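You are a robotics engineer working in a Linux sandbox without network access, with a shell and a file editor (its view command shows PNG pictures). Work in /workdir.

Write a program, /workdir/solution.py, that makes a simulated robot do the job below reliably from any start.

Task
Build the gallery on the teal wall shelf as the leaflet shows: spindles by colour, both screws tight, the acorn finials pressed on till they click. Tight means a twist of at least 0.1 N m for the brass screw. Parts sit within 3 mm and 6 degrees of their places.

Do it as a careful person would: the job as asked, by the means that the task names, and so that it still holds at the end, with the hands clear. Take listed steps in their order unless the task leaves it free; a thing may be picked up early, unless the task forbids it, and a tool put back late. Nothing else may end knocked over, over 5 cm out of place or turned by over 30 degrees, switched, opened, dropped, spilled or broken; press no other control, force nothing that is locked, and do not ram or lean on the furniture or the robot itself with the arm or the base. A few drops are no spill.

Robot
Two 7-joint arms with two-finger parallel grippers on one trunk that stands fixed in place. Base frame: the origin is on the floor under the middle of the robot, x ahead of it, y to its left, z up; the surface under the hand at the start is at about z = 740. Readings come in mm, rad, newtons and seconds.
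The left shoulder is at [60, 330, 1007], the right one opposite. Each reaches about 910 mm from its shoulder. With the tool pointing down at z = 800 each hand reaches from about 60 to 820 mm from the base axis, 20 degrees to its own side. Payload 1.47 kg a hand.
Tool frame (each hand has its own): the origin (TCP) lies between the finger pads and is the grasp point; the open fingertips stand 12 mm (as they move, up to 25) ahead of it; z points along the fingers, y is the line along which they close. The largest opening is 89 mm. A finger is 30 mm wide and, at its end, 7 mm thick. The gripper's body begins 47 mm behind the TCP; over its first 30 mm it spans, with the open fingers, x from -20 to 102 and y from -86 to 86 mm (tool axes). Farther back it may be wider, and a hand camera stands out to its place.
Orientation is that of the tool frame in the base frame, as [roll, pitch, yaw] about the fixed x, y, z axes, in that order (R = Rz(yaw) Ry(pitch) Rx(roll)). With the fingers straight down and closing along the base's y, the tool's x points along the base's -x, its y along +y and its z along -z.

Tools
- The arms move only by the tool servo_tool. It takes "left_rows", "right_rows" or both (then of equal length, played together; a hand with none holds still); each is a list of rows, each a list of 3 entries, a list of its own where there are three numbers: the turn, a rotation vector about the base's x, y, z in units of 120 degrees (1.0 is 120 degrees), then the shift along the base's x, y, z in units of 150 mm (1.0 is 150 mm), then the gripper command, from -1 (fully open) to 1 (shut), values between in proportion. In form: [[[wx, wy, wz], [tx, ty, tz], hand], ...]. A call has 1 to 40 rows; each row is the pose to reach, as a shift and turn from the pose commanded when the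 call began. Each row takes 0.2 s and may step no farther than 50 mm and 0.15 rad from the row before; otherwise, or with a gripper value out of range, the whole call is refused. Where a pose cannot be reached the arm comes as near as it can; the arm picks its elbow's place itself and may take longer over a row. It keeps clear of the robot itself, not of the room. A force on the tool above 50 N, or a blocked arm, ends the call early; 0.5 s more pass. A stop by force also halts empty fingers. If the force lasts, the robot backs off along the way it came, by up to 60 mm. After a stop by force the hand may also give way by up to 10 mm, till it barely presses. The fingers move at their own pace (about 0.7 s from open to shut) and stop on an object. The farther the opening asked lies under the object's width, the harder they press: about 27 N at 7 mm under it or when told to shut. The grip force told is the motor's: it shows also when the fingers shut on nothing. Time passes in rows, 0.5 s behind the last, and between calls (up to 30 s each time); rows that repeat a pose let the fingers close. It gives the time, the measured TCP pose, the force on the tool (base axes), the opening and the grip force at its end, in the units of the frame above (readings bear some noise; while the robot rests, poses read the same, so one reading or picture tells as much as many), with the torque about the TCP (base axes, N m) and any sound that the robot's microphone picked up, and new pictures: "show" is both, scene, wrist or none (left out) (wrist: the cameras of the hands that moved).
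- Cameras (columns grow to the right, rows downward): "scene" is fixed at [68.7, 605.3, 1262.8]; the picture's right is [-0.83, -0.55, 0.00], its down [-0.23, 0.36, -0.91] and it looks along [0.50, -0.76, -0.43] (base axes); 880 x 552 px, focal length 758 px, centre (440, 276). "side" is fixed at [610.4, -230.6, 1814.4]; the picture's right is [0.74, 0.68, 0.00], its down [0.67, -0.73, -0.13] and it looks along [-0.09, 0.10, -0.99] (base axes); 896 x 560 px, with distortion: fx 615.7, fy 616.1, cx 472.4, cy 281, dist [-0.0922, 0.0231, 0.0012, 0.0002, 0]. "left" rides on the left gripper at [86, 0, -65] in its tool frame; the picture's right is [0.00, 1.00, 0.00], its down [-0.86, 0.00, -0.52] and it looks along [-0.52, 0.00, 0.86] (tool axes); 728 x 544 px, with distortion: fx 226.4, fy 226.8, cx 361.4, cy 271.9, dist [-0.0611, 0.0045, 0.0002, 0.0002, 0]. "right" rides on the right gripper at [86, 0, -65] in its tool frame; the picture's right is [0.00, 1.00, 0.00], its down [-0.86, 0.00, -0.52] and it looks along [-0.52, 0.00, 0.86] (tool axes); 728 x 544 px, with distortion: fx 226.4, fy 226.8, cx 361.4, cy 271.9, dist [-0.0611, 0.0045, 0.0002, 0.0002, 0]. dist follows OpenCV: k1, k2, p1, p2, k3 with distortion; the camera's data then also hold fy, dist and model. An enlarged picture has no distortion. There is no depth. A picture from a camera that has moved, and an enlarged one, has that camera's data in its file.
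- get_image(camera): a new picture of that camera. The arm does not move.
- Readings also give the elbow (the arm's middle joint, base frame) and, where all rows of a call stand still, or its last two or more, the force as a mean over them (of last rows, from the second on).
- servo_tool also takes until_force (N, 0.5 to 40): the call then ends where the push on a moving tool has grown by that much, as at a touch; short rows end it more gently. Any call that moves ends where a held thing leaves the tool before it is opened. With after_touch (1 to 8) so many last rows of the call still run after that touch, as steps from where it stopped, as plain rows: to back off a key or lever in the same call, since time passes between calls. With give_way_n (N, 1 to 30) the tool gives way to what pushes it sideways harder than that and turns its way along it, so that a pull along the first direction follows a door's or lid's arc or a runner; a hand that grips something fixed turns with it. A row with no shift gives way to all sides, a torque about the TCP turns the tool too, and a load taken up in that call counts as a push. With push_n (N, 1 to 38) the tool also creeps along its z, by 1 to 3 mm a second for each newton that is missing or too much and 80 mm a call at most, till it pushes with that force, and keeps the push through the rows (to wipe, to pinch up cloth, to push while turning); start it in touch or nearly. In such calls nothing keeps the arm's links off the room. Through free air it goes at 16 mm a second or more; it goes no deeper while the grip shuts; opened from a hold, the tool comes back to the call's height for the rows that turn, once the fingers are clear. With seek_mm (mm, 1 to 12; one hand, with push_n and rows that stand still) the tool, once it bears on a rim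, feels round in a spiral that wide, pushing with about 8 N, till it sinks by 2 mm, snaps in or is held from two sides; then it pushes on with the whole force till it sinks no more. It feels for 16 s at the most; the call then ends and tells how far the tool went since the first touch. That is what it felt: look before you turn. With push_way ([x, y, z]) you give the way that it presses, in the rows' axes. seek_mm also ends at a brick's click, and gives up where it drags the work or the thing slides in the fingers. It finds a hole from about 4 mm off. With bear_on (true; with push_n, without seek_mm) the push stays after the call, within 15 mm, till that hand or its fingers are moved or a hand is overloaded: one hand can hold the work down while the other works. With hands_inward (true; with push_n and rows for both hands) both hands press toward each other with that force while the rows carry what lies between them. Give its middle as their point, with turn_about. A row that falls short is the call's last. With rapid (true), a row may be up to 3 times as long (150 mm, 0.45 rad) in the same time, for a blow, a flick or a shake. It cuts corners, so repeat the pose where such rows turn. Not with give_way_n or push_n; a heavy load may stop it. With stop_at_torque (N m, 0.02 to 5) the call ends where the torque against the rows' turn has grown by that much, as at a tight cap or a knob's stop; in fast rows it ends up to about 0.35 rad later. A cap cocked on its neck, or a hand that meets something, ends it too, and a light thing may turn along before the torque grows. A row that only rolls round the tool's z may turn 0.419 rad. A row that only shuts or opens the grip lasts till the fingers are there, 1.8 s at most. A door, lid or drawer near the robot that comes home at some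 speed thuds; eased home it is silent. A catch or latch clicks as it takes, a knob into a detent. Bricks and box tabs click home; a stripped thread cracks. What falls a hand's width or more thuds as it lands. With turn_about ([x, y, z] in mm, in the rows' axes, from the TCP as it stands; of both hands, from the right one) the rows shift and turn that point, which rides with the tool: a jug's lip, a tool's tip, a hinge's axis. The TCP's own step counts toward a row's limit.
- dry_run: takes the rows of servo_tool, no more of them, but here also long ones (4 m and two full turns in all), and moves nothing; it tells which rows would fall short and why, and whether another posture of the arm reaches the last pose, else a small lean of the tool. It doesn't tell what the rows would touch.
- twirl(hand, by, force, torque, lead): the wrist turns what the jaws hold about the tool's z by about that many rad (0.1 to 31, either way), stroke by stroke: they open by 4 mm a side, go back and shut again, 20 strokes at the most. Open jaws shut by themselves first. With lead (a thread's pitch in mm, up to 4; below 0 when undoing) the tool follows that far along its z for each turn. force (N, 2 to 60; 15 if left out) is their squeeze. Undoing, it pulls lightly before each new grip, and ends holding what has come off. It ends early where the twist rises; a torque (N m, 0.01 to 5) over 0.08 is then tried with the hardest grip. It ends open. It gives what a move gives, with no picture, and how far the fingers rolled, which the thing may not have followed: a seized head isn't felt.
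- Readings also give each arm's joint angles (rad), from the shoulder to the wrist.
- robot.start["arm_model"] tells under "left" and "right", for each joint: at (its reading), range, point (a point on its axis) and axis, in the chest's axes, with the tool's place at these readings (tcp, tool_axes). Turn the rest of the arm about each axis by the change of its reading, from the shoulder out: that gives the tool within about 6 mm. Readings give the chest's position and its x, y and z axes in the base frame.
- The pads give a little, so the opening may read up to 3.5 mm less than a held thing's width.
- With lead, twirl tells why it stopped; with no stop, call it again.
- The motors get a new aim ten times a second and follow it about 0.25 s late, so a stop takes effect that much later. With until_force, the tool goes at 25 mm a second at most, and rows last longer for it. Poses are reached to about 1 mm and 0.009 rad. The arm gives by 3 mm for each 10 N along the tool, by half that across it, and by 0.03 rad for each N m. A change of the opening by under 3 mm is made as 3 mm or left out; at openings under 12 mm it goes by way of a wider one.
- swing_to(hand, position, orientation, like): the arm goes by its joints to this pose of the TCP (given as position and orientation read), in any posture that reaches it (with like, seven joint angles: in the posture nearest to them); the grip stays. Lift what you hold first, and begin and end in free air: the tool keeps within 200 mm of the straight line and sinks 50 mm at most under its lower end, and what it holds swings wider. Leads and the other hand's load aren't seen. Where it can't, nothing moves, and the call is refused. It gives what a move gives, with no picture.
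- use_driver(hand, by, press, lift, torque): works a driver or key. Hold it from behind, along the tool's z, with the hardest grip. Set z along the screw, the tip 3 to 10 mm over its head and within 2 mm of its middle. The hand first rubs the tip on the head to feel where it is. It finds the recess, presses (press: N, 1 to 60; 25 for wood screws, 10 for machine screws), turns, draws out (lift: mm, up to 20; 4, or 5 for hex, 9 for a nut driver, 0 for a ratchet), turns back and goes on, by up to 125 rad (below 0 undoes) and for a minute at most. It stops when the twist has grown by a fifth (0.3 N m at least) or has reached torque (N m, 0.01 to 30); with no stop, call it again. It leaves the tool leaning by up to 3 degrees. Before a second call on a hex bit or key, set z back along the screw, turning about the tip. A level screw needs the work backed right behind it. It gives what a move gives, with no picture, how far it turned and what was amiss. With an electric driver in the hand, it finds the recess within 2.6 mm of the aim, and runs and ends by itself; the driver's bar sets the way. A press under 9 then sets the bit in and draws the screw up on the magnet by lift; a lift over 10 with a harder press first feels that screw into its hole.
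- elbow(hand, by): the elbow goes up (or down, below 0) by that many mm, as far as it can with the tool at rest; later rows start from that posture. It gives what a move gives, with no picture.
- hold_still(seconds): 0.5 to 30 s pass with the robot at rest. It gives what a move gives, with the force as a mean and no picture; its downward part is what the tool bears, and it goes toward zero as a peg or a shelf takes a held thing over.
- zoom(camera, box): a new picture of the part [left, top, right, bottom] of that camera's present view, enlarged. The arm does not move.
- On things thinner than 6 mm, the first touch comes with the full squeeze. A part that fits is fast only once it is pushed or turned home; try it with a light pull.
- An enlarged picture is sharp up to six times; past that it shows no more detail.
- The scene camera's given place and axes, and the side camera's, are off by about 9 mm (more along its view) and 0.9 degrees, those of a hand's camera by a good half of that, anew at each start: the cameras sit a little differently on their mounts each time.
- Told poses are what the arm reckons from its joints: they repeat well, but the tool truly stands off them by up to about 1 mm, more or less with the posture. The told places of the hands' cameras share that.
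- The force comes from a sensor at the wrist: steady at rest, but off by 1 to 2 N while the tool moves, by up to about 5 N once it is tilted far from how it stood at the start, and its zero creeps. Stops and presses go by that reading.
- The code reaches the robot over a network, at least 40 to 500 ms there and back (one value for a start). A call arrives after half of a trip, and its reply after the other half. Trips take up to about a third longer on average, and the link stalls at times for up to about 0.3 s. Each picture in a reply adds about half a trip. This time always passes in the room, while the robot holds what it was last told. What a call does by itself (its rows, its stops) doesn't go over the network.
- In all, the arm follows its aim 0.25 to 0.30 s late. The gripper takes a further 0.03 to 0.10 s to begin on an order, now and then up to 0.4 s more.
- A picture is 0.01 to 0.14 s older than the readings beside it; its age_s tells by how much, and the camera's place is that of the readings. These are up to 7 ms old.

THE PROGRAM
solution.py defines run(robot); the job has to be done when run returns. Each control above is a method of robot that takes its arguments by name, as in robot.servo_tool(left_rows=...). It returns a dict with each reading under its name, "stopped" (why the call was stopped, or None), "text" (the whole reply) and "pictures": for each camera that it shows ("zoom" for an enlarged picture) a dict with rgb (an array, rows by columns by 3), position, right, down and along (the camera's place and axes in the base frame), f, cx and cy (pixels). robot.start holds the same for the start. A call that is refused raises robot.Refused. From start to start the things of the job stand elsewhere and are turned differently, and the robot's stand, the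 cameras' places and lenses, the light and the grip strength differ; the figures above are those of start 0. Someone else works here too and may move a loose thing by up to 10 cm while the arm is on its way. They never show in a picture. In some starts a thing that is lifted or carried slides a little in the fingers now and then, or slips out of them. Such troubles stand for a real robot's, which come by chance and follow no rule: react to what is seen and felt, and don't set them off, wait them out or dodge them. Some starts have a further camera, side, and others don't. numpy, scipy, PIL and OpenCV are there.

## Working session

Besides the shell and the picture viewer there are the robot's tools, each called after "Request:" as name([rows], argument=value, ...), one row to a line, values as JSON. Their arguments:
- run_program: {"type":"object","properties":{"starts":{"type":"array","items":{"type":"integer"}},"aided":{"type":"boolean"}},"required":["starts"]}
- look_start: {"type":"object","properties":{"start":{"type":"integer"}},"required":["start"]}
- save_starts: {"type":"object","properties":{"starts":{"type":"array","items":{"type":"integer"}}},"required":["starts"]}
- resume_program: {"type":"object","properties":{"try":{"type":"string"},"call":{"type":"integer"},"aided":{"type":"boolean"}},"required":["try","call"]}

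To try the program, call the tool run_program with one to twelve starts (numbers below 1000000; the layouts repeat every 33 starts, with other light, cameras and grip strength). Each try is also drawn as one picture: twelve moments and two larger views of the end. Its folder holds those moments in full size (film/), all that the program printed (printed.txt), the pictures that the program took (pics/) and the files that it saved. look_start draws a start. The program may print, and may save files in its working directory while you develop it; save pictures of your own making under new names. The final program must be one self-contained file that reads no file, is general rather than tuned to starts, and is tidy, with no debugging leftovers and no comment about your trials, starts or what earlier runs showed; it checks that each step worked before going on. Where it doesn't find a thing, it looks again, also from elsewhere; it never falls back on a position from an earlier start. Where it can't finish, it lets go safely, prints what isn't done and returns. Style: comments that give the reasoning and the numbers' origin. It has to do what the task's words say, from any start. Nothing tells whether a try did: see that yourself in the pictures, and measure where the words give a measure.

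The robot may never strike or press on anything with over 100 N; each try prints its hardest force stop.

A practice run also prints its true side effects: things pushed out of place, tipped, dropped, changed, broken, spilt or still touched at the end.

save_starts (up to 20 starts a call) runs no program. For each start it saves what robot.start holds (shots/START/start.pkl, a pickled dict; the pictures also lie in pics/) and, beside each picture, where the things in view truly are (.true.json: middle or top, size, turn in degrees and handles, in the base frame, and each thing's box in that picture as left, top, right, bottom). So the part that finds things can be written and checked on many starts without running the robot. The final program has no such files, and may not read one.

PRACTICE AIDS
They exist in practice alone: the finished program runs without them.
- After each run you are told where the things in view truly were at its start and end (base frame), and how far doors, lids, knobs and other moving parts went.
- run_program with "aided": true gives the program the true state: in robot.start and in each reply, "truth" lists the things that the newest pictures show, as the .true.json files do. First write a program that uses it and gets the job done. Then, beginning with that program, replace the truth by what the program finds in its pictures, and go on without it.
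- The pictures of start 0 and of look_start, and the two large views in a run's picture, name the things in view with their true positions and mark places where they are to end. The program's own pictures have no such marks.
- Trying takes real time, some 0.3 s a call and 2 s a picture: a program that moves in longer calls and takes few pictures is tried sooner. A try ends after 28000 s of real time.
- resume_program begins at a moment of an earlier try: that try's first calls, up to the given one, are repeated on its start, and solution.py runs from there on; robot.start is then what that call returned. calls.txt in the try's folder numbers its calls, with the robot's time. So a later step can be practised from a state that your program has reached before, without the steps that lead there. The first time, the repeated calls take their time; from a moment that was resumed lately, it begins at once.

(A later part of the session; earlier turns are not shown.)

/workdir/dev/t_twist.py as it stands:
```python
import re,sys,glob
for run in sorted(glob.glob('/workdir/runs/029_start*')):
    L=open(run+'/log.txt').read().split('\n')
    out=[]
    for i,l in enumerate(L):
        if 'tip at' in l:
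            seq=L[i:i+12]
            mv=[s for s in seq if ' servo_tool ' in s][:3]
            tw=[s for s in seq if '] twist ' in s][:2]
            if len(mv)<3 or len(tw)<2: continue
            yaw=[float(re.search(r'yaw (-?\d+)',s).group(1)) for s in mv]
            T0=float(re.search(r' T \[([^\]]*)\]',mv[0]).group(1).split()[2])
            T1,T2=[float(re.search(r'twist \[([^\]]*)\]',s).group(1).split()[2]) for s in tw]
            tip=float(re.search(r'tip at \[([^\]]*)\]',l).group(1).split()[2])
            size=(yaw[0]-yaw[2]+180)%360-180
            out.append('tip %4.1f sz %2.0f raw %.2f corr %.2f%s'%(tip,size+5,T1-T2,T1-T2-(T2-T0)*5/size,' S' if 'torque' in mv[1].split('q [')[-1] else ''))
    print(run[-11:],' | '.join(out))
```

```bash
cd /workdir; for s in 54 59 78 80 81 82; do echo "== $s"; grep -n -E "TROUBLE" runs/029_start$s/log.txt | cut -c1-200; done; cd dev; python3 t_twist.py | tail -1; sed -i 's/02\[67\]_start/029_start/' t_twist.py; python3 t_twist.py
```

```text
== 54
697:[587 1170.1] TROUBLE the right hand did not arrive: stopped in row 1 (right hand): the held thing left the tool; the commanded pose is now the measured one 
1052:[876 1833.6] TROUBLE no grip takes a finial to its place 
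== 59
846:[699 1369.5] TROUBLE the right hand did not arrive: out of reach 
887:[731 1428.3] TROUBLE the right hand did not arrive: out of reach 
== 78
147:[147  335.7] TROUBLE the ferrule is not under the fingers 
361:[322  736.5] TROUBLE the fingers did not get the ferrule 
368:[327  750.6] TROUBLE no grip on the ferrule has room 
== 80
138:[141  278.2] TROUBLE the ferrule is not under the fingers 
211:[198  386.5] TROUBLE the ferrule is not where it was 
== 81
191:[185  354.6] TROUBLE the ferrule is not under the fingers 
== 82
800:[668 1167.1] TROUBLE a part has slipped out of the right hand 
027_start31 tip -0.1 sz 41 raw 0.34 corr 0.31 | tip -1.1 sz 37 raw 0.07 corr 0.07 S | tip -0.5 sz 40 raw 0.03 corr 0.04 | tip  1.3 sz 40 raw 0.13 corr 0.06 | tip  1.3 sz 22 raw 0.04 corr 0.00 S | tip -1.3 sz 31 raw 0.08 corr 0.06 S | tip -3.2 sz  6 raw 0.08 corr -0.02 S | tip -0.1 sz 40 raw 0.02 corr 0.03 | tip -0.1 sz 16 raw 0.04 corr -0.01 S | tip -1.3 sz 40 raw 0.09 corr 0.06 | tip -0.3 sz 40 raw 0.05 corr -0.03 | tip  1.1 sz 28 raw 0.08 corr 0.01 S | tip  1.3 sz 39 raw 0.14 corr 0.08 S | tip  1.1 sz 15 raw 0.09 corr 0.01 S | tip -0.8 sz 40 raw -0.02 corr -0.07 | tip  1.4 sz 26 raw 0.10 corr 0.02 S | tip  1.7 sz 27 raw 0.03 corr -0.06 S | tip -0.6 sz 40 raw 0.03 corr -0.02 | tip  0.5 sz 26 raw 0.12 corr 0.07 S | tip -1.0 sz 40 raw 0.08 corr 0.07 | tip  0.7 sz 33 raw 0.09 corr 0.04 S | tip -0.9 sz 41 raw 0.31 corr 0.32
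029_start32 tip -1.7 sz 40 raw 0.27 corr 0.27 | tip -2.3 sz 40 raw 0.32 corr 0.32
029_start54 tip -1.5 sz 40 raw 0.30 corr 0.30 | tip -1.7 sz 40 raw 0.28 corr 0.29
029_start57 
029_start59 tip -2.4 sz 40 raw 0.19 corr 0.19 | tip -3.4 sz 22 raw 0.18 corr 0.18
029_start60 
029_start66 tip -2.5 sz 40 raw 0.29 corr 0.30 | tip -2.4 sz 40 raw 0.00 corr -0.00 | tip -2.5 sz 40 raw 0.02 corr 0.02 | tip -2.6 sz 40 raw -0.04 corr -0.05 | tip -2.8 sz 40 raw 0.00 corr -0.01 | tip -3.2 sz 40 raw 0.09 corr 0.10 | tip -4.0 sz 40 raw 0.31 corr 0.29
029_start75 tip -3.1 sz 40 raw 0.29 corr 0.30 | tip -2.1 sz 40 raw 0.19 corr 0.20
029_start77 tip -1.7 sz 41 raw 0.23 corr 0.23 | tip -2.2 sz 40 raw 0.26 corr 0.24
029_start78 tip -1.9 sz 40 raw 0.22 corr 0.25 | tip -2.1 sz 40 raw 0.21 corr 0.22
029_start80 tip -2.2 sz 40 raw 0.28 corr 0.29 | tip -2.3 sz 28 raw 0.03 corr 0.03 S | tip -7.5 sz 28 raw 0.04 corr 0.04 S | tip -7.5 sz 12 raw -0.01 corr -0.06 S | tip -7.4 sz 20 raw -0.01 corr -0.01 S | tip -6.6 sz 40 raw 0.05 corr 0.06 | tip -6.5 sz 39 raw 0.17 corr 0.17 S
029_start81 tip -2.2 sz 40 raw -0.01 corr -0.04 | tip -2.8 sz 40 raw 0.33 corr 0.31 | tip -3.0 sz 40 raw 0.35 corr 0.33
029_start82 tip -0.9 sz 40 raw 0.28 corr 0.27 | tip -1.9 sz 30 raw 0.10 corr 0.10 | tip -1.6 sz 40 raw -0.04 corr -0.07 | tip -1.8 sz 40 raw 0.05 corr 0.03 | tip -2.2 sz 41 raw 0.02 corr -0.01 | tip -1.5 sz 41 raw 0.20 corr 0.19
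```

```bash
cd /workdir; n=$(grep -n "TWIST" runs/029_start80/log.txt | head -1 | cut -d: -f1); tail -n +$n runs/029_start80/log.txt | grep -E "TWIST|CROSS|drawn out|tip at|head |\] driver|swung|twist|\] swing|view" | cut -c1-150 | head -120
```

```text
[678 1294.8] TWIST 0.30574283565113025 
[678 1294.8] swing 1.6 18 40 [ 0.72  0.21 -0.05  1.99 -2.32  0.48  2.49]
[682 1299.9] view 135 right f 1244
[685 1302.9] view 136 right f 1244
[685 1302.9] driver 1.91 0.79 [-149.23   -0.5    53.16] [0.25 0.  ]
[685 1302.9] head 0.9366151812903043 [ 1.5   0.16 -0.01]
[685 1302.9] CROSS -33.94259758878826 
[685 1302.9] swing 2.4 59 40 [-0.62  1.06  1.35  1.74 -2.66 -0.04  1.57]
[692 1313.5] view 137 right f 1243
[695 1316.6] view 138 right f 1245
[695 1316.6] driver 1.53 1.07 [-149.37   -0.5    52.68] [0.5 0. ]
[695 1316.6] head 0.9531153851326173 [ 1.68  0.12 -0.01]
[695 1316.6] CROSS -31.925616276880547 
[698 1322.7] tip at [-0.05 -0.08 -2.33]
[700 1328.1] swung stopped in row 11 (right hand): the torque grew by the amount asked; the commanded pose is now the measured one [ 0.19  0.14 -3.06]
[701 1330.4] twist [-0.24  0.51  0.09] [2.2 0.8 3.7]
[702 1331.6] swung None [ 0.51  0.21 -3.16]
[703 1333.9] twist [-0.28  0.48  0.06] [2.2 1.2 3.5]
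[705 1339.1] drawn out 0.8999999999999999
[706 1340.5] TWIST 0.04966513162453449 
[706 1340.5] swing 1.6 18 40 [ 0.68  0.22 -0.01  1.99 -2.33  0.49  2.49]
[713 1352.1] view 139 right f 1244
[716 1355.2] view 140 right f 1243
[716 1355.2] driver 0.70 0.56 [-146.12   -0.5    64.49] [-12.25   0.  ]
[716 1355.2] head 0.9393535004417339 [ 1.59  0.08 -0.01]
[716 1355.2] CROSS 40.89718986438271 
[716 1355.2] swing 2.3 44 40 [-0.65  0.84  1.37  1.92 -2.52  0.28  1.72]
[723 1365.6] view 141 right f 1265
[726 1368.7] view 142 right f 1262
[726 1368.7] driver 1.43 0.74 [-145.95   -0.75   64.96] [-0.5  -0.25]
[726 1368.7] head 0.9203243191987065 [ 1.53 -0.15 -0.01]
[726 1368.7] CROSS 40.393608241208035 
[729 1375.5] tip at [ 0.01  1.23 -7.5 ]
[731 1380.8] swung stopped in row 12 (right hand): the torque grew by the amount asked; the commanded pose is now the measured one [ 0.49  1.4  -7.43]
[732 1383.0] twist [-0.09  0.53  0.09] [ 2.2 -0.1  3.5]
[733 1384.3] swung None [ 0.71  1.46 -7.7 ]
[734 1386.5] twist [-0.17  0.58  0.05] [2.  0.4 4. ]
[736 1391.8] drawn out -0.20000000000000018
[737 1393.2] TWIST 0.05115058560083556 
[737 1393.2] swing 1.6 18 40 [ 0.66  0.22 -0.02  1.95 -2.18  0.38  2.34]
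[744 1403.4] view 143 right f 1262
[747 1406.5] view 144 right f 1263
[747 1406.5] driver 1.87 0.63 [-146.04   -0.25   64.72] [0.25 0.5 ]
[747 1406.5] head 0.9400916202518601 [ 1.4   0.18 -0.  ]
[747 1406.5] CROSS 15.170697118397385 
[747 1406.5] swing 1.4 18 40 [ 0.61  0.22  0.04  1.95 -2.19  0.39  2.34]
[751 1411.2] view 145 right f 1262
[754 1414.2] view 146 right f 1262
[754 1414.2] driver 1.90 0.67 [-146.04    0.     64.72] [0.   0.25]
[754 1414.2] head 0.9547657554382956 [ 1.56  0.14 -0.01]
[754 1414.2] CROSS 16.684422750013706 
[757 1421.1] tip at [ 0.46  0.26 -7.47]
[759 1424.2] swung stopped in row 5 (right hand): the torque grew by the amount asked; the commanded pose is now the measured one [ 0.55  0.05 -7.41]
[760 1426.4] twist [-0.01  0.58  0.09] [ 2.1 -0.4  3.9]
[761 1427.7] swung None [ 0.71  0.24 -7.41]
[762 1429.9] twist [-0.05  0.62  0.1 ] [ 2.3 -0.2  3.7]
[764 1435.2] drawn out -0.3999999999999999
[765 1436.6] TWIST -0.017288334160221058 
[765 1436.6] swing 1.4 18 40 [ 0.61  0.22  0.04  1.95 -2.19  0.39  2.34]
[769 1440.2] view 147 right f 1263
[772 1443.3] view 148 right f 1262
[772 1443.3] driver 1.91 0.63 [-146.04    0.     64.72] [0. 0.]
[772 1443.3] head 0.9542632810402233 [ 1.43  0.14 -0.01]
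[772 1443.3] CROSS 8.379686879022866 
[772 1443.3] swing 1.3 11 40 [ 0.78  0.23 -0.1   1.96 -1.98  0.5   2.23]
[776 1448.1] view 149 right f 1262
[779 1451.9] view 150 right f 1262
[779 1451.9] driver 1.90 0.62 [-146.04   -0.25   64.72] [ 0.   -0.25]
[779 1451.9] head 0.9299815901032831 [ 1.71  0.27 -0.01]
[779 1451.9] CROSS 8.42428138719546 
[782 1459.4] tip at [ 0.62  0.22 -7.36]
[784 1463.8] swung stopped in row 8 (right hand): the torque grew by the amount asked; the commanded pose is now the measured one [ 1.35  0.09 -7.4 ]
[785 1466.0] twist [0.16 0.5  0.14] [ 1.9 -1.3  3.5]
[786 1467.3] swung None [ 1.    0.45 -7.49]
[787 1469.6] twist [0.14 0.55 0.15] [ 1.8 -1.1  3.3]
[789 1474.8] drawn out -0.3999999999999999
[790 1476.2] TWIST -0.02044063436562791 
[790 1476.2] swing 1.4 18 40 [ 0.63  0.22  0.02  1.95 -2.19  0.39  2.34]
[794 1480.4] view 151 right f 1263
[797 1483.4] view 152 right f 1262
[797 1483.4] driver 1.87 0.63 [-146.21    0.     64.25] [0.5  0.25]
[797 1483.4] head 0.9468054967026244 [ 1.86  0.38 -0.01]
[797 1483.4] CROSS -2.811187979462571 
[797 1483.4] swing 2.3 60 40 [-0.55  0.92  1.22  1.68 -2.48 -0.15  1.51]
[804 1494.0] view 153 right f 1262
[807 1496.9] view 154 right f 1263
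[807 1496.9] driver 1.18 0.84 [-146.21    0.5    64.25] [0.  0.5]
[807 1496.9] head 0.9383907231053703 [ 1.78 -0.04 -0.01]
[807 1496.9] CROSS -2.740278052685894 
[810 1503.6] tip at [ 0.69  0.49 -6.61]
[812 1509.1] swung None [ 1.56  0.23 -6.55]
[813 1511.4] twist [-0.34  0.5   0.08] [ 2.3 -1.2 10.3]
[814 1512.6] swung None [ 1.32  0.72 -6.67]
[815 1514.9] twist [-0.27  0.4   0.03] [2.9 0.2 8.8]
[817 1520.1] drawn out 0.9999999999999998
[818 1521.7] TWIST 0.059993615813949096 
[818 1521.7] swing 1.6 18 40 [ 0.55  0.22  0.1   1.96 -2.2   0.4   2.34]
[825 1533.7] view 155 right f 1261
[828 1536.8] view 156 right f 1263
[828 1536.8] driver 1.89 0.67 [-146.46    0.25   63.55] [ 0.75 -0.25]
[828 1536.8] head 0.9319802198350425 [ 1.45  0.21 -0.01]
[828 1536.8] CROSS -2.9258274659248853 
[828 1536.8] swing 2.1 30 40 [ 0.24  0.24  0.38  1.9  -2.69  0.25  2.64]
[832 1541.8] view 157 right f 1261
[835 1545.5] view 158 right f 1261
[835 1545.5] driver 1.84 0.69 [-146.46   -0.25   63.55] [ 0.  -0.5]
[835 1545.5] head 0.9244981963541249 [ 1.6   0.29 -0.01]
[835 1545.5] CROSS -2.7232243320764 
[838 1553.0] tip at [ 0.04  0.62 -6.48]
[840 1558.3] swung stopped in row 14 (right hand): the torque grew by the amount asked; the commanded pose is now the measured one [ 0.4   0.19 -7.57]
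[841 1560.6] twist [0.16 0.5  0.28] [ 1.6 -1.5  3.4]
[842 1561.9] swung None [ 0.92 -0.01 -7.57]
[843 1564.1] twist [0.14 0.6  0.11] [ 1.8 -0.8  3.5]
[845 1569.3] drawn out 0.0
[846 1570.8] TWIST 0.1582284255328919 
[855 1593.6] view 159 right f 224
[857 1595.5] view 160 right f 1205
[860 1614.4] view 161 right f 394
[862 1618.8] view 162 right f 1337
[866 1625.5] view 163 right f 1151
```

```bash
cd /workdir; wc -l src/*.py; ls runs | tail -20
```

```text
   103 src/a_head.py
   281 src/b_shapes.py
   297 src/c_vision.py
   429 src/d_arm.py
   141 src/e_calib.py
   308 src/f_world.py
   312 src/g_plan.py
   466 src/h_job.py
   221 src/i_screws.py
   162 src/j_run.py
  2720 total
027_start26
027_start27
027_start28
027_start29
027_start30
027_start31
028_start32
029_start32
029_start54
029_start57
029_start59
029_start60
029_start66
029_start75
029_start77
029_start78
029_start80
029_start81
029_start82
col.pkl
```

```bash
cd /workdir; cat src/i_screws.py
```

```text
# ---------------------------------------------------------------------------------------------
# The screws: run down by the fingers, tightened with the screwdriver
# ---------------------------------------------------------------------------------------------
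# On the 11 mm head the fingers slip at 0.1 to 0.13 N m, too near the twist asked for. The driver
# cannot be gripped from behind as it lies, nor reached so over the far screws. It is held across
# its handle instead and swung like a spanner, for the last part of a turn.

HEAD = SCREW_LENGTH - SHANK
DRIVER_TWIST = 0.15  # N m; the 0.1 that is asked for, and 0.05 for the noise of two readings
HOVER = 40.0  # with the driver's tip this far over a head, the camera sees the two apart
BLADES = 12 * DEG  # the driver rests on one of its handle's flats, with the blades at this angle to the vertical
PLAY = 3 * DEG  # from being in line with the slots, the blades turn this far before they bear


def over_screw(arm, head):
    """The fingers pointing down at the head, tilted only as far as reach demands, the last joint mid-range."""
    for tilt in np.arange(0, 8.1, 0.5) * DEG:
        axes = tool_axes(azimuth(head - arm.shoulder), tilt)
        q, _ = arm.posture(frame(axes, head - (finger_tip(19) + 8) * axes[:, 2]))
        if q is not None and q[3] > STRETCHED + 0.15:
            q = np.r_[q[:6], 0]
            return arm.forward(q)[0] @ frame(origin=8 * UP), q
    raise Trouble("a screw is out of reach")


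def run_down(bench, seats, _):
    """Twirls a screw down with the fingertips until they slip on its head."""
    seat = seats[0]
    arm, solids = bench.arm_for(seat.rim), bench.world.solids()
    pose, q = over_screw(arm, seat.rim)
    arm.set_grip(23)
    arm.go_over(shifted(pose, 20 * UP), q, solids, insist=True)
    # The head has to be on the tool's axis, and the pads begin 1.3 mm above the fingertips, which must
    # therefore skim the rail. A picture gives the one, a touch the other.
    view = arm.look_at(seat.rim, 35)
    pose = shifted(pose, bench.measure_seat(view, Seat(FINIALS, frame(origin=seat.rim), HEAD))[:3, 3] - seat.rim)
    arm.move(shifted(pose, 5 * UP))
    if not arm.line(shifted(pose, -5 * UP), 2, until_force=2.5) or arm.pose[2, 3] > pose[2, 3] + 3:
        raise Trouble("the fingertips did not find the rail")
    log('touch', arm.pose[:3, 3] - pose[:3, 3], yt(pose))
    pose[2, 3] = arm.pose[2, 3]

    def roll(to, start_height, end_height):
        angles = np.linspace(azimuth((inverse(pose) @ arm.aimed)[:, 0]), to, 14)
        heights = np.linspace(start_height, end_height, 14)
        arm.servo([shifted(pose @ frame(rz(angle)), height * UP) for angle, height in zip(angles, heights)])

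    # Six turns of the 1 mm thread take ten strokes of 4 rad, in each of which the head sinks by 0.64 mm.
    # Two more allow for slip; on the seated head the fingers only slide round.
    skim, width = 0.9, HOLDS[SCREW][0].width
    for _ in range(12):
        roll(-2.0, 0.9, skim)
        arm.set_grip(0)
        if arm.opening < width - 2:  # the fingers have ridden up on the head; opened there, they would drag the gallery
            arm.rise(10)
            arm.set_grip(23)
            arm.rise(-9)
            skim = 0
            continue
        if arm.opening < width + 2:
            roll(2.0, skim, skim / 3)
        arm.set_grip(23)
        log('stroke', yaws_of(arm, seat))
    arm.rise(25)
    down = Seat(SCREWS, shifted(seat.pose, (seat.entry - SHANK) * UP), SHANK)
    down.thing = seat.thing
    found = bench.look_into(down, arm)
    if found is None:
        bench.vacate(seat, None)
    if not down.has(found):
        raise Trouble("a screw does not run down")
    seat.pose, seat.entry, seat.thing.pose = down.pose, down.entry, down.pose


def look_past_driver(errand, radius):
    """Two pictures of the driver's tip and of the thing under it, first to one side and then to the other."""
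    arm, start, views = errand.arm, errand.arm.aimed, []
    for aside, back in ((1, 0), (-1, 8)):
        arm.move(shifted(start, aside * (radius + 10) * start[:3, 1] - back * unit(start[:3, 2] * (1, 1, 0))))
        views.append(arm.look_at(apply(arm.pose @ errand.held, -10 * UP), 40))
    return views


def measure_driver(views, held):
    """The driver's pose in the tool frame. It pivots between the pads, so its tip is looked for.

    The camera sees the shank nearly end on. Its edges are those that stay while the ground behind changes.
    """
    grip, eye = apply(held, np.mean(HOLDS[DRIVER][0].zone) * UP), apply(inverse(views[0].tool), views[0].eye)
    shifts = np.stack(np.meshgrid(np.arange(-14, 14.1, 0.25), np.arange(-4, 4.1, 0.25)), -1).reshape(-1, 1, 2)
    tips = held[:3, 3] + shifts @ np.array([np.cross(EY, held[:3, 2]), EY])
    axes = unit(grip - tips)
    across = unit(np.cross(axes, tips - eye))

    def along(low, high):
        return tips + np.linspace(low, high, 14)[:, None] * axes

    def edge(points, way):
        a, b = (np.array([sample(view.lab, view.project(apply(view.tool, points + side * way))) for view in views])
                for side in (0.55, -0.55))
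        return np.minimum(np.linalg.norm(a - b, axis=-1).min(0) / 12, 1).mean(1)

    def flanks(shank):
        return (edge(shank + 2.9 * across, across) + edge(shank - 2.9 * across, across)) / 2

    # The blade that points at the camera stands out from the middle of the end; the two at the sides mark the tip.
    end = edge(tips + np.array([-2.4, -2, -1.6, -1.2, 1.2, 1.6, 2, 2.4])[:, None] * across, np.cross(across, axes))
    # The handle's collar ends more sharply than the tip does, but nothing else is so red.
    band = np.hstack([along(-40, 22) + side * across for side in (-2.5, 2.5)])
    red = np.min([sample(view.tone, view.project(apply(view.tool, band)))[..., 0] for view in views], 0).max(1) > 0.5
    scores = flanks(along(4, 35)) - flanks(along(-25, -5)) + end - red - np.abs(shifts[:, 0]) @ (0.015, 0.07)
    tip = tips[scores.argmax(), 0]
    log('driver', '%.2f %.2f' % (scores.max(), scores[np.linalg.norm(tips[:, 0] - tip, axis=1) > 2.5].max()), tip, shifts[scores.argmax(), 0])
    return frame(turn(np.cross(held[:3, 2], unit(grip - tip))) @ held[:3, :3], tip)


def find_cross(views, seat, others):
    """The middle of the top of a screw's head, and the azimuth of its cross."""
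    spread = 1, 1, 0.1, 0.005, 0.005, 0.01
    poses = [fit(SCREW, shifted(seat.pose, way), views, spread, 1.2, others=others, pivot=seat.rim)
             for way in (0 * UP, *circle(1.5, 6), *circle(3, 10), *circle(4.5, 14))]
    share, pose = max(((agreement(SCREW, pose, views, others, 0.17)[0], pose) for pose in poses), key=rating)
    log('head', share, pose[:3, 3] - seat.pose[:3, 3])
    if share < 0.6:
        raise Trouble("a screw's head is not down on the rail")
    top = apply(pose, SCREW_LENGTH * UP)
    # The four slots notch the head's flat top out to a radius of 3.5 mm.
    slots, face = (np.mean([sample(view.lab, view.project(top + circle(r, 96))[None])[0]
                            for r in radii for view in views], 0) for radii in ((3.1, 3.35), (4.0, 4.2)))
    return top, np.angle(np.linalg.norm(slots - face, axis=1) @ np.exp(8j * np.pi * np.arange(96) / 96)) / 4


def plan_swing(arm, held, top, flanks, solids):
    """The easiest swing that takes the blades through one of the azimuths `flanks`.

    Gives the driver's azimuth at its start, its size, and the arm's posture to start from.
    """
    best = np.inf, None
    sizes = (18, 22, 0), (12, 18, 1), (8, 14, 2.5), (25, 12, 3)  # degrees before and beyond the flank, and a price
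    for (before, beyond, price), flank in itertools.product(sizes, flanks):
        start, size = flank + before * DEG, (before + beyond) * DEG
        poses = [frame(rz(angle), top) @ inverse(held) for angle in np.linspace(start, start - size, 5)]
        postures, tried = arm.postures(poses[0]), []
        costs = price + arm.strain(postures) + 0.1 * np.linalg.norm(postures - arm.joints, axis=1)
        for cost, q in sorted(zip(costs, postures), key=rating):
            if cost < best[0] and all(np.abs(q - other).max() > 0.3 for other in tried):
                tried.append(q)
                path = [q]
                for a, b in zip(poses, poses[1:]):
                    path.append(None if path[-1] is None else arm.follow(a, b, path[-1]))
                if all(q is not None and q[3] > STRETCHED + 0.2 and arm.link_room(q, solids) > 0 for q in path):
                    cost += np.ptp(arm.strain(path)) + 0.5 * np.linalg.norm(np.diff(path, axis=0), axis=1).sum()
                    best = min(best, (cost, (start, size, q)), key=rating)
    if best[1] is None:
        raise Trouble("the arm has no room to swing the screwdriver")
    log('swing', '%.1f %.0f %.0f' % (best[0], best[1][0] / DEG, best[1][1] / DEG), best[1][2])
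    return best[1]


def tighten(bench, errand, seat):
    """Turns a finger-tight screw on with the driver, which the errand's hand holds, until it feels the twist."""
    arm, solids = errand.arm, bench.world.solids()
    rail = next(thing for thing in bench.world.things if thing.kind is RAILS)

    def with_tip_at(point, angle):
        return frame(rz(angle), point) @ inverse(errand.held)

    def look_from_start(top, flanks):
        angle, size, q = plan_swing(arm, errand.held, top, flanks, solids)
        arm.go_over(with_tip_at(top + HOVER * UP, angle), q, solids, insist=True)
        views = look_past_driver(errand, 5)
        errand.held = measure_driver(views, errand.held)
        top, cross = find_cross(views, seat, rail.solids)
        log('CROSS', cross / DEG, yaws_of(arm, seat))
        return angle, size, top, cross

    def swing(by, **options):
        """Swings about the tip and gives the twist at rest; in motion the reading is up to 0.1 N m off."""
        start, count = arm.aimed, int(abs(by) / 0.05) + 1
        tip = (start @ errand.held)[:3, 3]
        arm.servo([turned(start, by * share * UP, tip) for share in np.arange(1, count + 1) / count], **options)
        log('swung', arm.reply['stopped'], (arm.pose @ errand.held)[:3, 3] - top)
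        arm.call("hold_still", seconds=1.5)
        log('twist', arm.value('ft_torque'), arm.value('wrist_force'))
        return arm.value("ft_torque")[2]

    def draw_out(unloaded):
        """Lifts the tip out of the recess. If it sticks, the gallery comes along and adds 2 N; then it is rocked."""
        start = arm.pose
        tip = (start @ errand.held)[:3, 3]
        for rock in np.array([0, 4, 7, 9]) * DEG:
            arm.servo([turned(shifted(start, 0.5 * i * UP), rock * np.sin(i * np.pi / 3) * UP, tip) for i in range(13)])
            arm.call("hold_still", seconds=1)
            log('drawn out', arm.value("wrist_force")[2] - unloaded)
            if arm.value("wrist_force")[2] > unloaded - 1.3:
                break
            arm.line(start, 2, until_force=6)
        arm.rise(HOVER - 9)

    top = seat.rim + HEAD * UP
    for blades in BLADES + np.array([0, 0, 0, 0, 30, -30, 15, -15]) * DEG:  # the handle may have rolled to another flat
        _, _, top, cross = look_from_start(top, np.arange(12) * 30 * DEG)
        angle, size, top, cross = look_from_start(top, cross - blades - PLAY + np.arange(4) * np.pi / 2)
        arm.move(with_tip_at(top + HOVER / 2 * UP, angle), 10)
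        arm.move(with_tip_at(top + 4 * UP, angle), 6)
        start, unloaded, zero = arm.aimed, arm.value("wrist_force")[2], arm.value("ft_torque")[2]
        arm.line(with_tip_at(top - 12 * UP, angle), 2, until_force=4)
        log('tip at', (arm.pose @ errand.held)[:3, 3] - top)
        arm.line(shifted(arm.aimed, -4 * UP))  # the arm's give makes this 6 N, which keeps the tip in the recess
        # A tip that still bore on the slots would lift the gallery, whose posts stand loose in the shelf.
        # Five degrees back it is free in its play. That also gives the sensor's zero, which drifts as the hand swings.
        loaded, free = swing(-size, stop_at_torque=0.5), swing(5 * DEG)
        twist = loaded - free - (free - zero) / max(np.linalg.norm(turn_between(start, arm.aimed)) / (5 * DEG), 1)
        draw_out(unloaded)
        log('TWIST', twist, yaws_of(arm, seat))
        if twist > DRIVER_TWIST:
            seat.fast = True
            return
    raise Trouble("the screwdriver does not get a screw tight")
```

```bash
cd /workdir; cat src/j_run.py; cat dev/t_twist.py; cd dev; python3 t_twist.py | tail -80
```

```text
# ---------------------------------------------------------------------------------------------
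# The job
# ---------------------------------------------------------------------------------------------

PATIENCE = 10  # rounds without progress before a chore is given up


def fetch(bench, seats, setbacks):
    """Brings one part to one of these seats."""
    try:
        with bench.holding(seats, setbacks) as errand:
            bench.insert(errand)
    except NoGrip:
        standing = [thing for thing in bench.world.loose(FERRULES) if abs(thing.pose[2, 2]) > 0.95]
        if seats[0].kind is not FERRULES or not standing:
            raise
        tow(bench, standing[len(setbacks) % len(standing)], seats, setbacks)


def tow(bench, ferrule, seats, setbacks):
    """Slides a ferrule out from behind the backboard, with the screwdriver's tip in its bore."""
    slide, solids = plan_tow(bench.arms, ferrule, seats, bench.world), bench.world.solids(ferrule)
    hook = Seat(DRIVERS, frame(origin=ferrule.middle - 3 * UP), FERRULE_HEIGHT / 2 + 3, 80)  # over the backboard
    log('TOW', ferrule.middle, slide)
    with bench.holding([hook], setbacks) as errand:
        arm = errand.arm
        arm.go_over(shifted(tool_for(hook.pose, DRIVER, errand.held, errand.place), hook.hover), errand.q_place, solids)
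        views = look_past_driver(errand, 11)
        errand.held = measure_driver(views, errand.held)
        guesses = [(0, shifted(ferrule.pose, way)) for way in (0 * UP, *circle(4, 6))]
        spread = 2, 2, 0.2, 0.005, 0.005, 0.01
        share, pose = max((best_fit(FERRULE, guesses, view, spread, solids, tolerance=0.45, reach=2.5)
                           for view in views), key=rating)
        log('ferrule', share, pose[:3, 3] - ferrule.pose[:3, 3])
        if share < 0.6:
            raise Trouble("the ferrule is not under the screwdriver")
        goal = tool_for(shifted(hook.pose, pose[:3, 3] - ferrule.pose[:3, 3]), DRIVER, errand.held, arm.aimed)
        arm.move(shifted(goal, hook.hover))
        arm.move(shifted(goal, (hook.entry + 3) * UP), 6)
        if feel_in(arm, shifted(goal, 3 * UP), 2.5, range(0, 60, 12)) > SEATED:
            raise Trouble("the screwdriver's tip does not go into the ferrule")
        start = arm.pose
        arm.line(shifted(start, slide), 6, until_force=6)
        ferrule.pose = shifted(pose, (arm.pose[:3, 3] - start[:3, 3]) * (1, 1, 0))
        log('towed', arm.pose[:3, 3] - start[:3, 3], arm.reply['stopped'])
        arm.rise(15, 3)
    bench.look_about(ferrule.middle, 200)


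def review(bench, seats, _):
    """Looks along the spindles once more before the rail shuts them in."""
    arm = bench.face(seats[len(seats) // 2])
    for seat in seats:
        bench.confirm(seat, arm)
        seat.checked = True


def use_driver(bench, seats, setbacks):
    with bench.holding([Seat(DRIVERS, frame(origin=seats[0].rim + UP), HEAD, HOVER - HEAD)], setbacks) as errand:
        for seat in seats:
            tighten(bench, errand, seat)
    bench.inspect(errand)


def return_driver(bench, seats, setbacks):
    """Takes the screwdriver up only to put it back, after it has slipped out or rolled away."""
    with bench.holding(seats, setbacks) as errand:
        pass
    bench.inspect(errand)


def press_home(bench, seats, _):
    """Presses on the tip of a finial that slid in the fingers before it clicked."""
    seat, solids = seats[0], bench.world.solids()
    tip = apply(seat.pose, FINIAL.high * UP)
    arm = bench.arm_for(tip)
    pose, q = over_screw(arm, tip)
    arm.set_grip(35)
    arm.go_over(shifted(pose, 20 * UP), q, solids)
    seen = bench.measure_seat(arm.look_at(seat.rim, 45), seat, seat.thing.solids.grown(0.5))
    pose, clicks = shifted(pose, seen[:3, 3] - seat.pose[:3, 3]), arm.clicks
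    arm.set_grip(0)
    arm.move(shifted(pose, 10 * UP))
    if arm.line(shifted(pose, -3 * UP), 2, until_force=4):
        arm.press(FINIAL_PRESS + 4)
    log('pressed', arm.pose[:3, 3] - pose[:3, 3], arm.value('wrist_force'), arm.reply.get('heard'))
    seat.fast = arm.clicks > clicks
    arm.rise(20)
    arm.set_grip(35)
    if not seat.fast:
        bench.confirm(seat, arm)
        raise Trouble("a finial does not click")


def chores(bench):
    """What is still to do, in its order: the words for it, the function that does it, and the seats concerned."""
    if not bench.steps:
        return [("find the shelf and the parts", lambda bench, _, setbacks: bench.get_ready(setbacks), [None])]
    posts, ferrules, spindles, rail, screws, finials = bench.steps
    home, drivers = bench.homes.get(DRIVERS), bench.world.loose(DRIVERS)
    astray = home is not None and all(furthest_move(DRIVER, home, driver.pose) > 35 for driver in drivers)

    def empty(seats):
        return [seat for seat in seats if seat.thing is None]

    return [chore for chore in (
        ("put in the posts", fetch, empty(posts)),
        ("put in the ferrules", fetch, empty(ferrules)),
        ("put in the spindles", fetch, empty(spindles)),
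        ("check the spindles", review, [seat for seat in spindles if not seat.checked]),
        ("put on the rail", fetch, empty(rail)),
        ("put in the screws", fetch, empty(screws)),
        ("run the screws down", run_down, [seat for seat in screws if seat.entry != SHANK]),
        ("tighten the screws with the screwdriver", use_driver, [seat for seat in screws if not seat.fast]),
        ("put the screwdriver back", return_driver, [Seat(DRIVERS, home)] if astray else []),
        ("put on the finials", fetch, empty(finials)),
        ("press the finials till they click", press_home, [seat for seat in finials if not seat.fast])) if chore[2]]


def build(bench):
    """Does the first open chore over and over. A setback can reopen an earlier one, which then comes first."""
    setbacks, rounds, least, given_up = [], 0, None, []
    while to_do := [chore for chore in chores(bench) if chore[1] not in given_up]:
        left = bool(not bench.steps), sum(len(seats) for _, _, seats in to_do)
        if least is None or left < least:
            setbacks, rounds, least = [], 0, left
        for arm in bench.arms:
            arm.snags, arm.tried = (arm.snags + arm.tried if setbacks else []), []
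        _, do, seats = to_do[0]
        if rounds == PATIENCE:
            if do not in (use_driver, return_driver):  # finger-tight is about the twist asked for
                return
            given_up, least = given_up + [do], None
            continue
        rounds += 1
        checkpoint(bench)
        try:
            if bench.shelf_in_doubt:
                bench.shelf_in_doubt = False
                bench.follow_shelf()
            do(bench, seats, setbacks)
        except (Trouble, ValueError) as trouble:  # a fit to a picture that shows nothing can fail by its numbers
            log('TROUBLE', trouble, last_error(trouble))
            print(f"Setback: {trouble}")
            setbacks.append(bench.focus)
            for arm in bench.arms:
                arm.aim = arm.told_pose


def run(robot):
    bench = Bench(robot)
    try:
        build(bench)
    finally:
        checkpoint(bench)
        for arm in bench.arms:
            with contextlib.suppress(Trouble):
                arm.park(bench.world.solids() if bench.steps else unknown_ground())
        left = [words for words, _, _ in chores(bench)]
        print("Not done: " + "; ".join(left) + "." if left else "The gallery is built.")
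import re,sys,glob
for run in sorted(glob.glob('/workdir/runs/029_start*')):
    L=open(run+'/log.txt').read().split('\n')
    out=[]
    for i,l in enumerate(L):
        if 'tip at' in l:
            seq=L[i:i+12]
            mv=[s for s in seq if ' servo_tool ' in s][:3]
            tw=[s for s in seq if '] twist ' in s][:2]
            if len(mv)<3 or len(tw)<2: continue
            yaw=[float(re.search(r'yaw (-?\d+)',s).group(1)) for s in mv]
            T0=float(re.search(r' T \[([^\]]*)\]',mv[0]).group(1).split()[2])
            T1,T2=[float(re.search(r'twist \[([^\]]*)\]',s).group(1).split()[2]) for s in tw]
            tip=float(re.search(r'tip at \[([^\]]*)\]',l).group(1).split()[2])
            size=(yaw[0]-yaw[2]+180)%360-180
            out.append('tip %4.1f sz %2.0f raw %.2f corr %.2f%s'%(tip,size+5,T1-T2,T1-T2-(T2-T0)*5/size,' S' if 'torque' in mv[1].split('q [')[-1] else ''))
    print(run[-11:],' | '.join(out))
029_start32 tip -1.7 sz 40 raw 0.27 corr 0.27 | tip -2.3 sz 40 raw 0.32 corr 0.32
029_start54 tip -1.5 sz 40 raw 0.30 corr 0.30 | tip -1.7 sz 40 raw 0.28 corr 0.29
029_start57 
029_start59 tip -2.4 sz 40 raw 0.19 corr 0.19 | tip -3.4 sz 22 raw 0.18 corr 0.18
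029_start60 
029_start66 tip -2.5 sz 40 raw 0.29 corr 0.30 | tip -2.4 sz 40 raw 0.00 corr -0.00 | tip -2.5 sz 40 raw 0.02 corr 0.02 | tip -2.6 sz 40 raw -0.04 corr -0.05 | tip -2.8 sz 40 raw 0.00 corr -0.01 | tip -3.2 sz 40 raw 0.09 corr 0.10 | tip -4.0 sz 40 raw 0.31 corr 0.29
029_start75 tip -3.1 sz 40 raw 0.29 corr 0.30 | tip -2.1 sz 40 raw 0.19 corr 0.20
029_start77 tip -1.7 sz 41 raw 0.23 corr 0.23 | tip -2.2 sz 40 raw 0.26 corr 0.24
029_start78 tip -1.9 sz 40 raw 0.22 corr 0.25 | tip -2.1 sz 40 raw 0.21 corr 0.22
029_start80 tip -2.2 sz 40 raw 0.28 corr 0.29 | tip -2.3 sz 28 raw 0.03 corr 0.03 S | tip -7.5 sz 28 raw 0.04 corr 0.04 S | tip -7.5 sz 12 raw -0.01 corr -0.06 S | tip -7.4 sz 20 raw -0.01 corr -0.01 S | tip -6.6 sz 40 raw 0.05 corr 0.06 | tip -6.5 sz 39 raw 0.17 corr 0.17 S
029_start81 tip -2.2 sz 40 raw -0.01 corr -0.04 | tip -2.8 sz 40 raw 0.33 corr 0.31 | tip -3.0 sz 40 raw 0.35 corr 0.33
029_start82 tip -0.9 sz 40 raw 0.28 corr 0.27 | tip -1.9 sz 30 raw 0.10 corr 0.10 | tip -1.6 sz 40 raw -0.04 corr -0.07 | tip -1.8 sz 40 raw 0.05 corr 0.03 | tip -2.2 sz 41 raw 0.02 corr -0.01 | tip -1.5 sz 41 raw 0.20 corr 0.19
```

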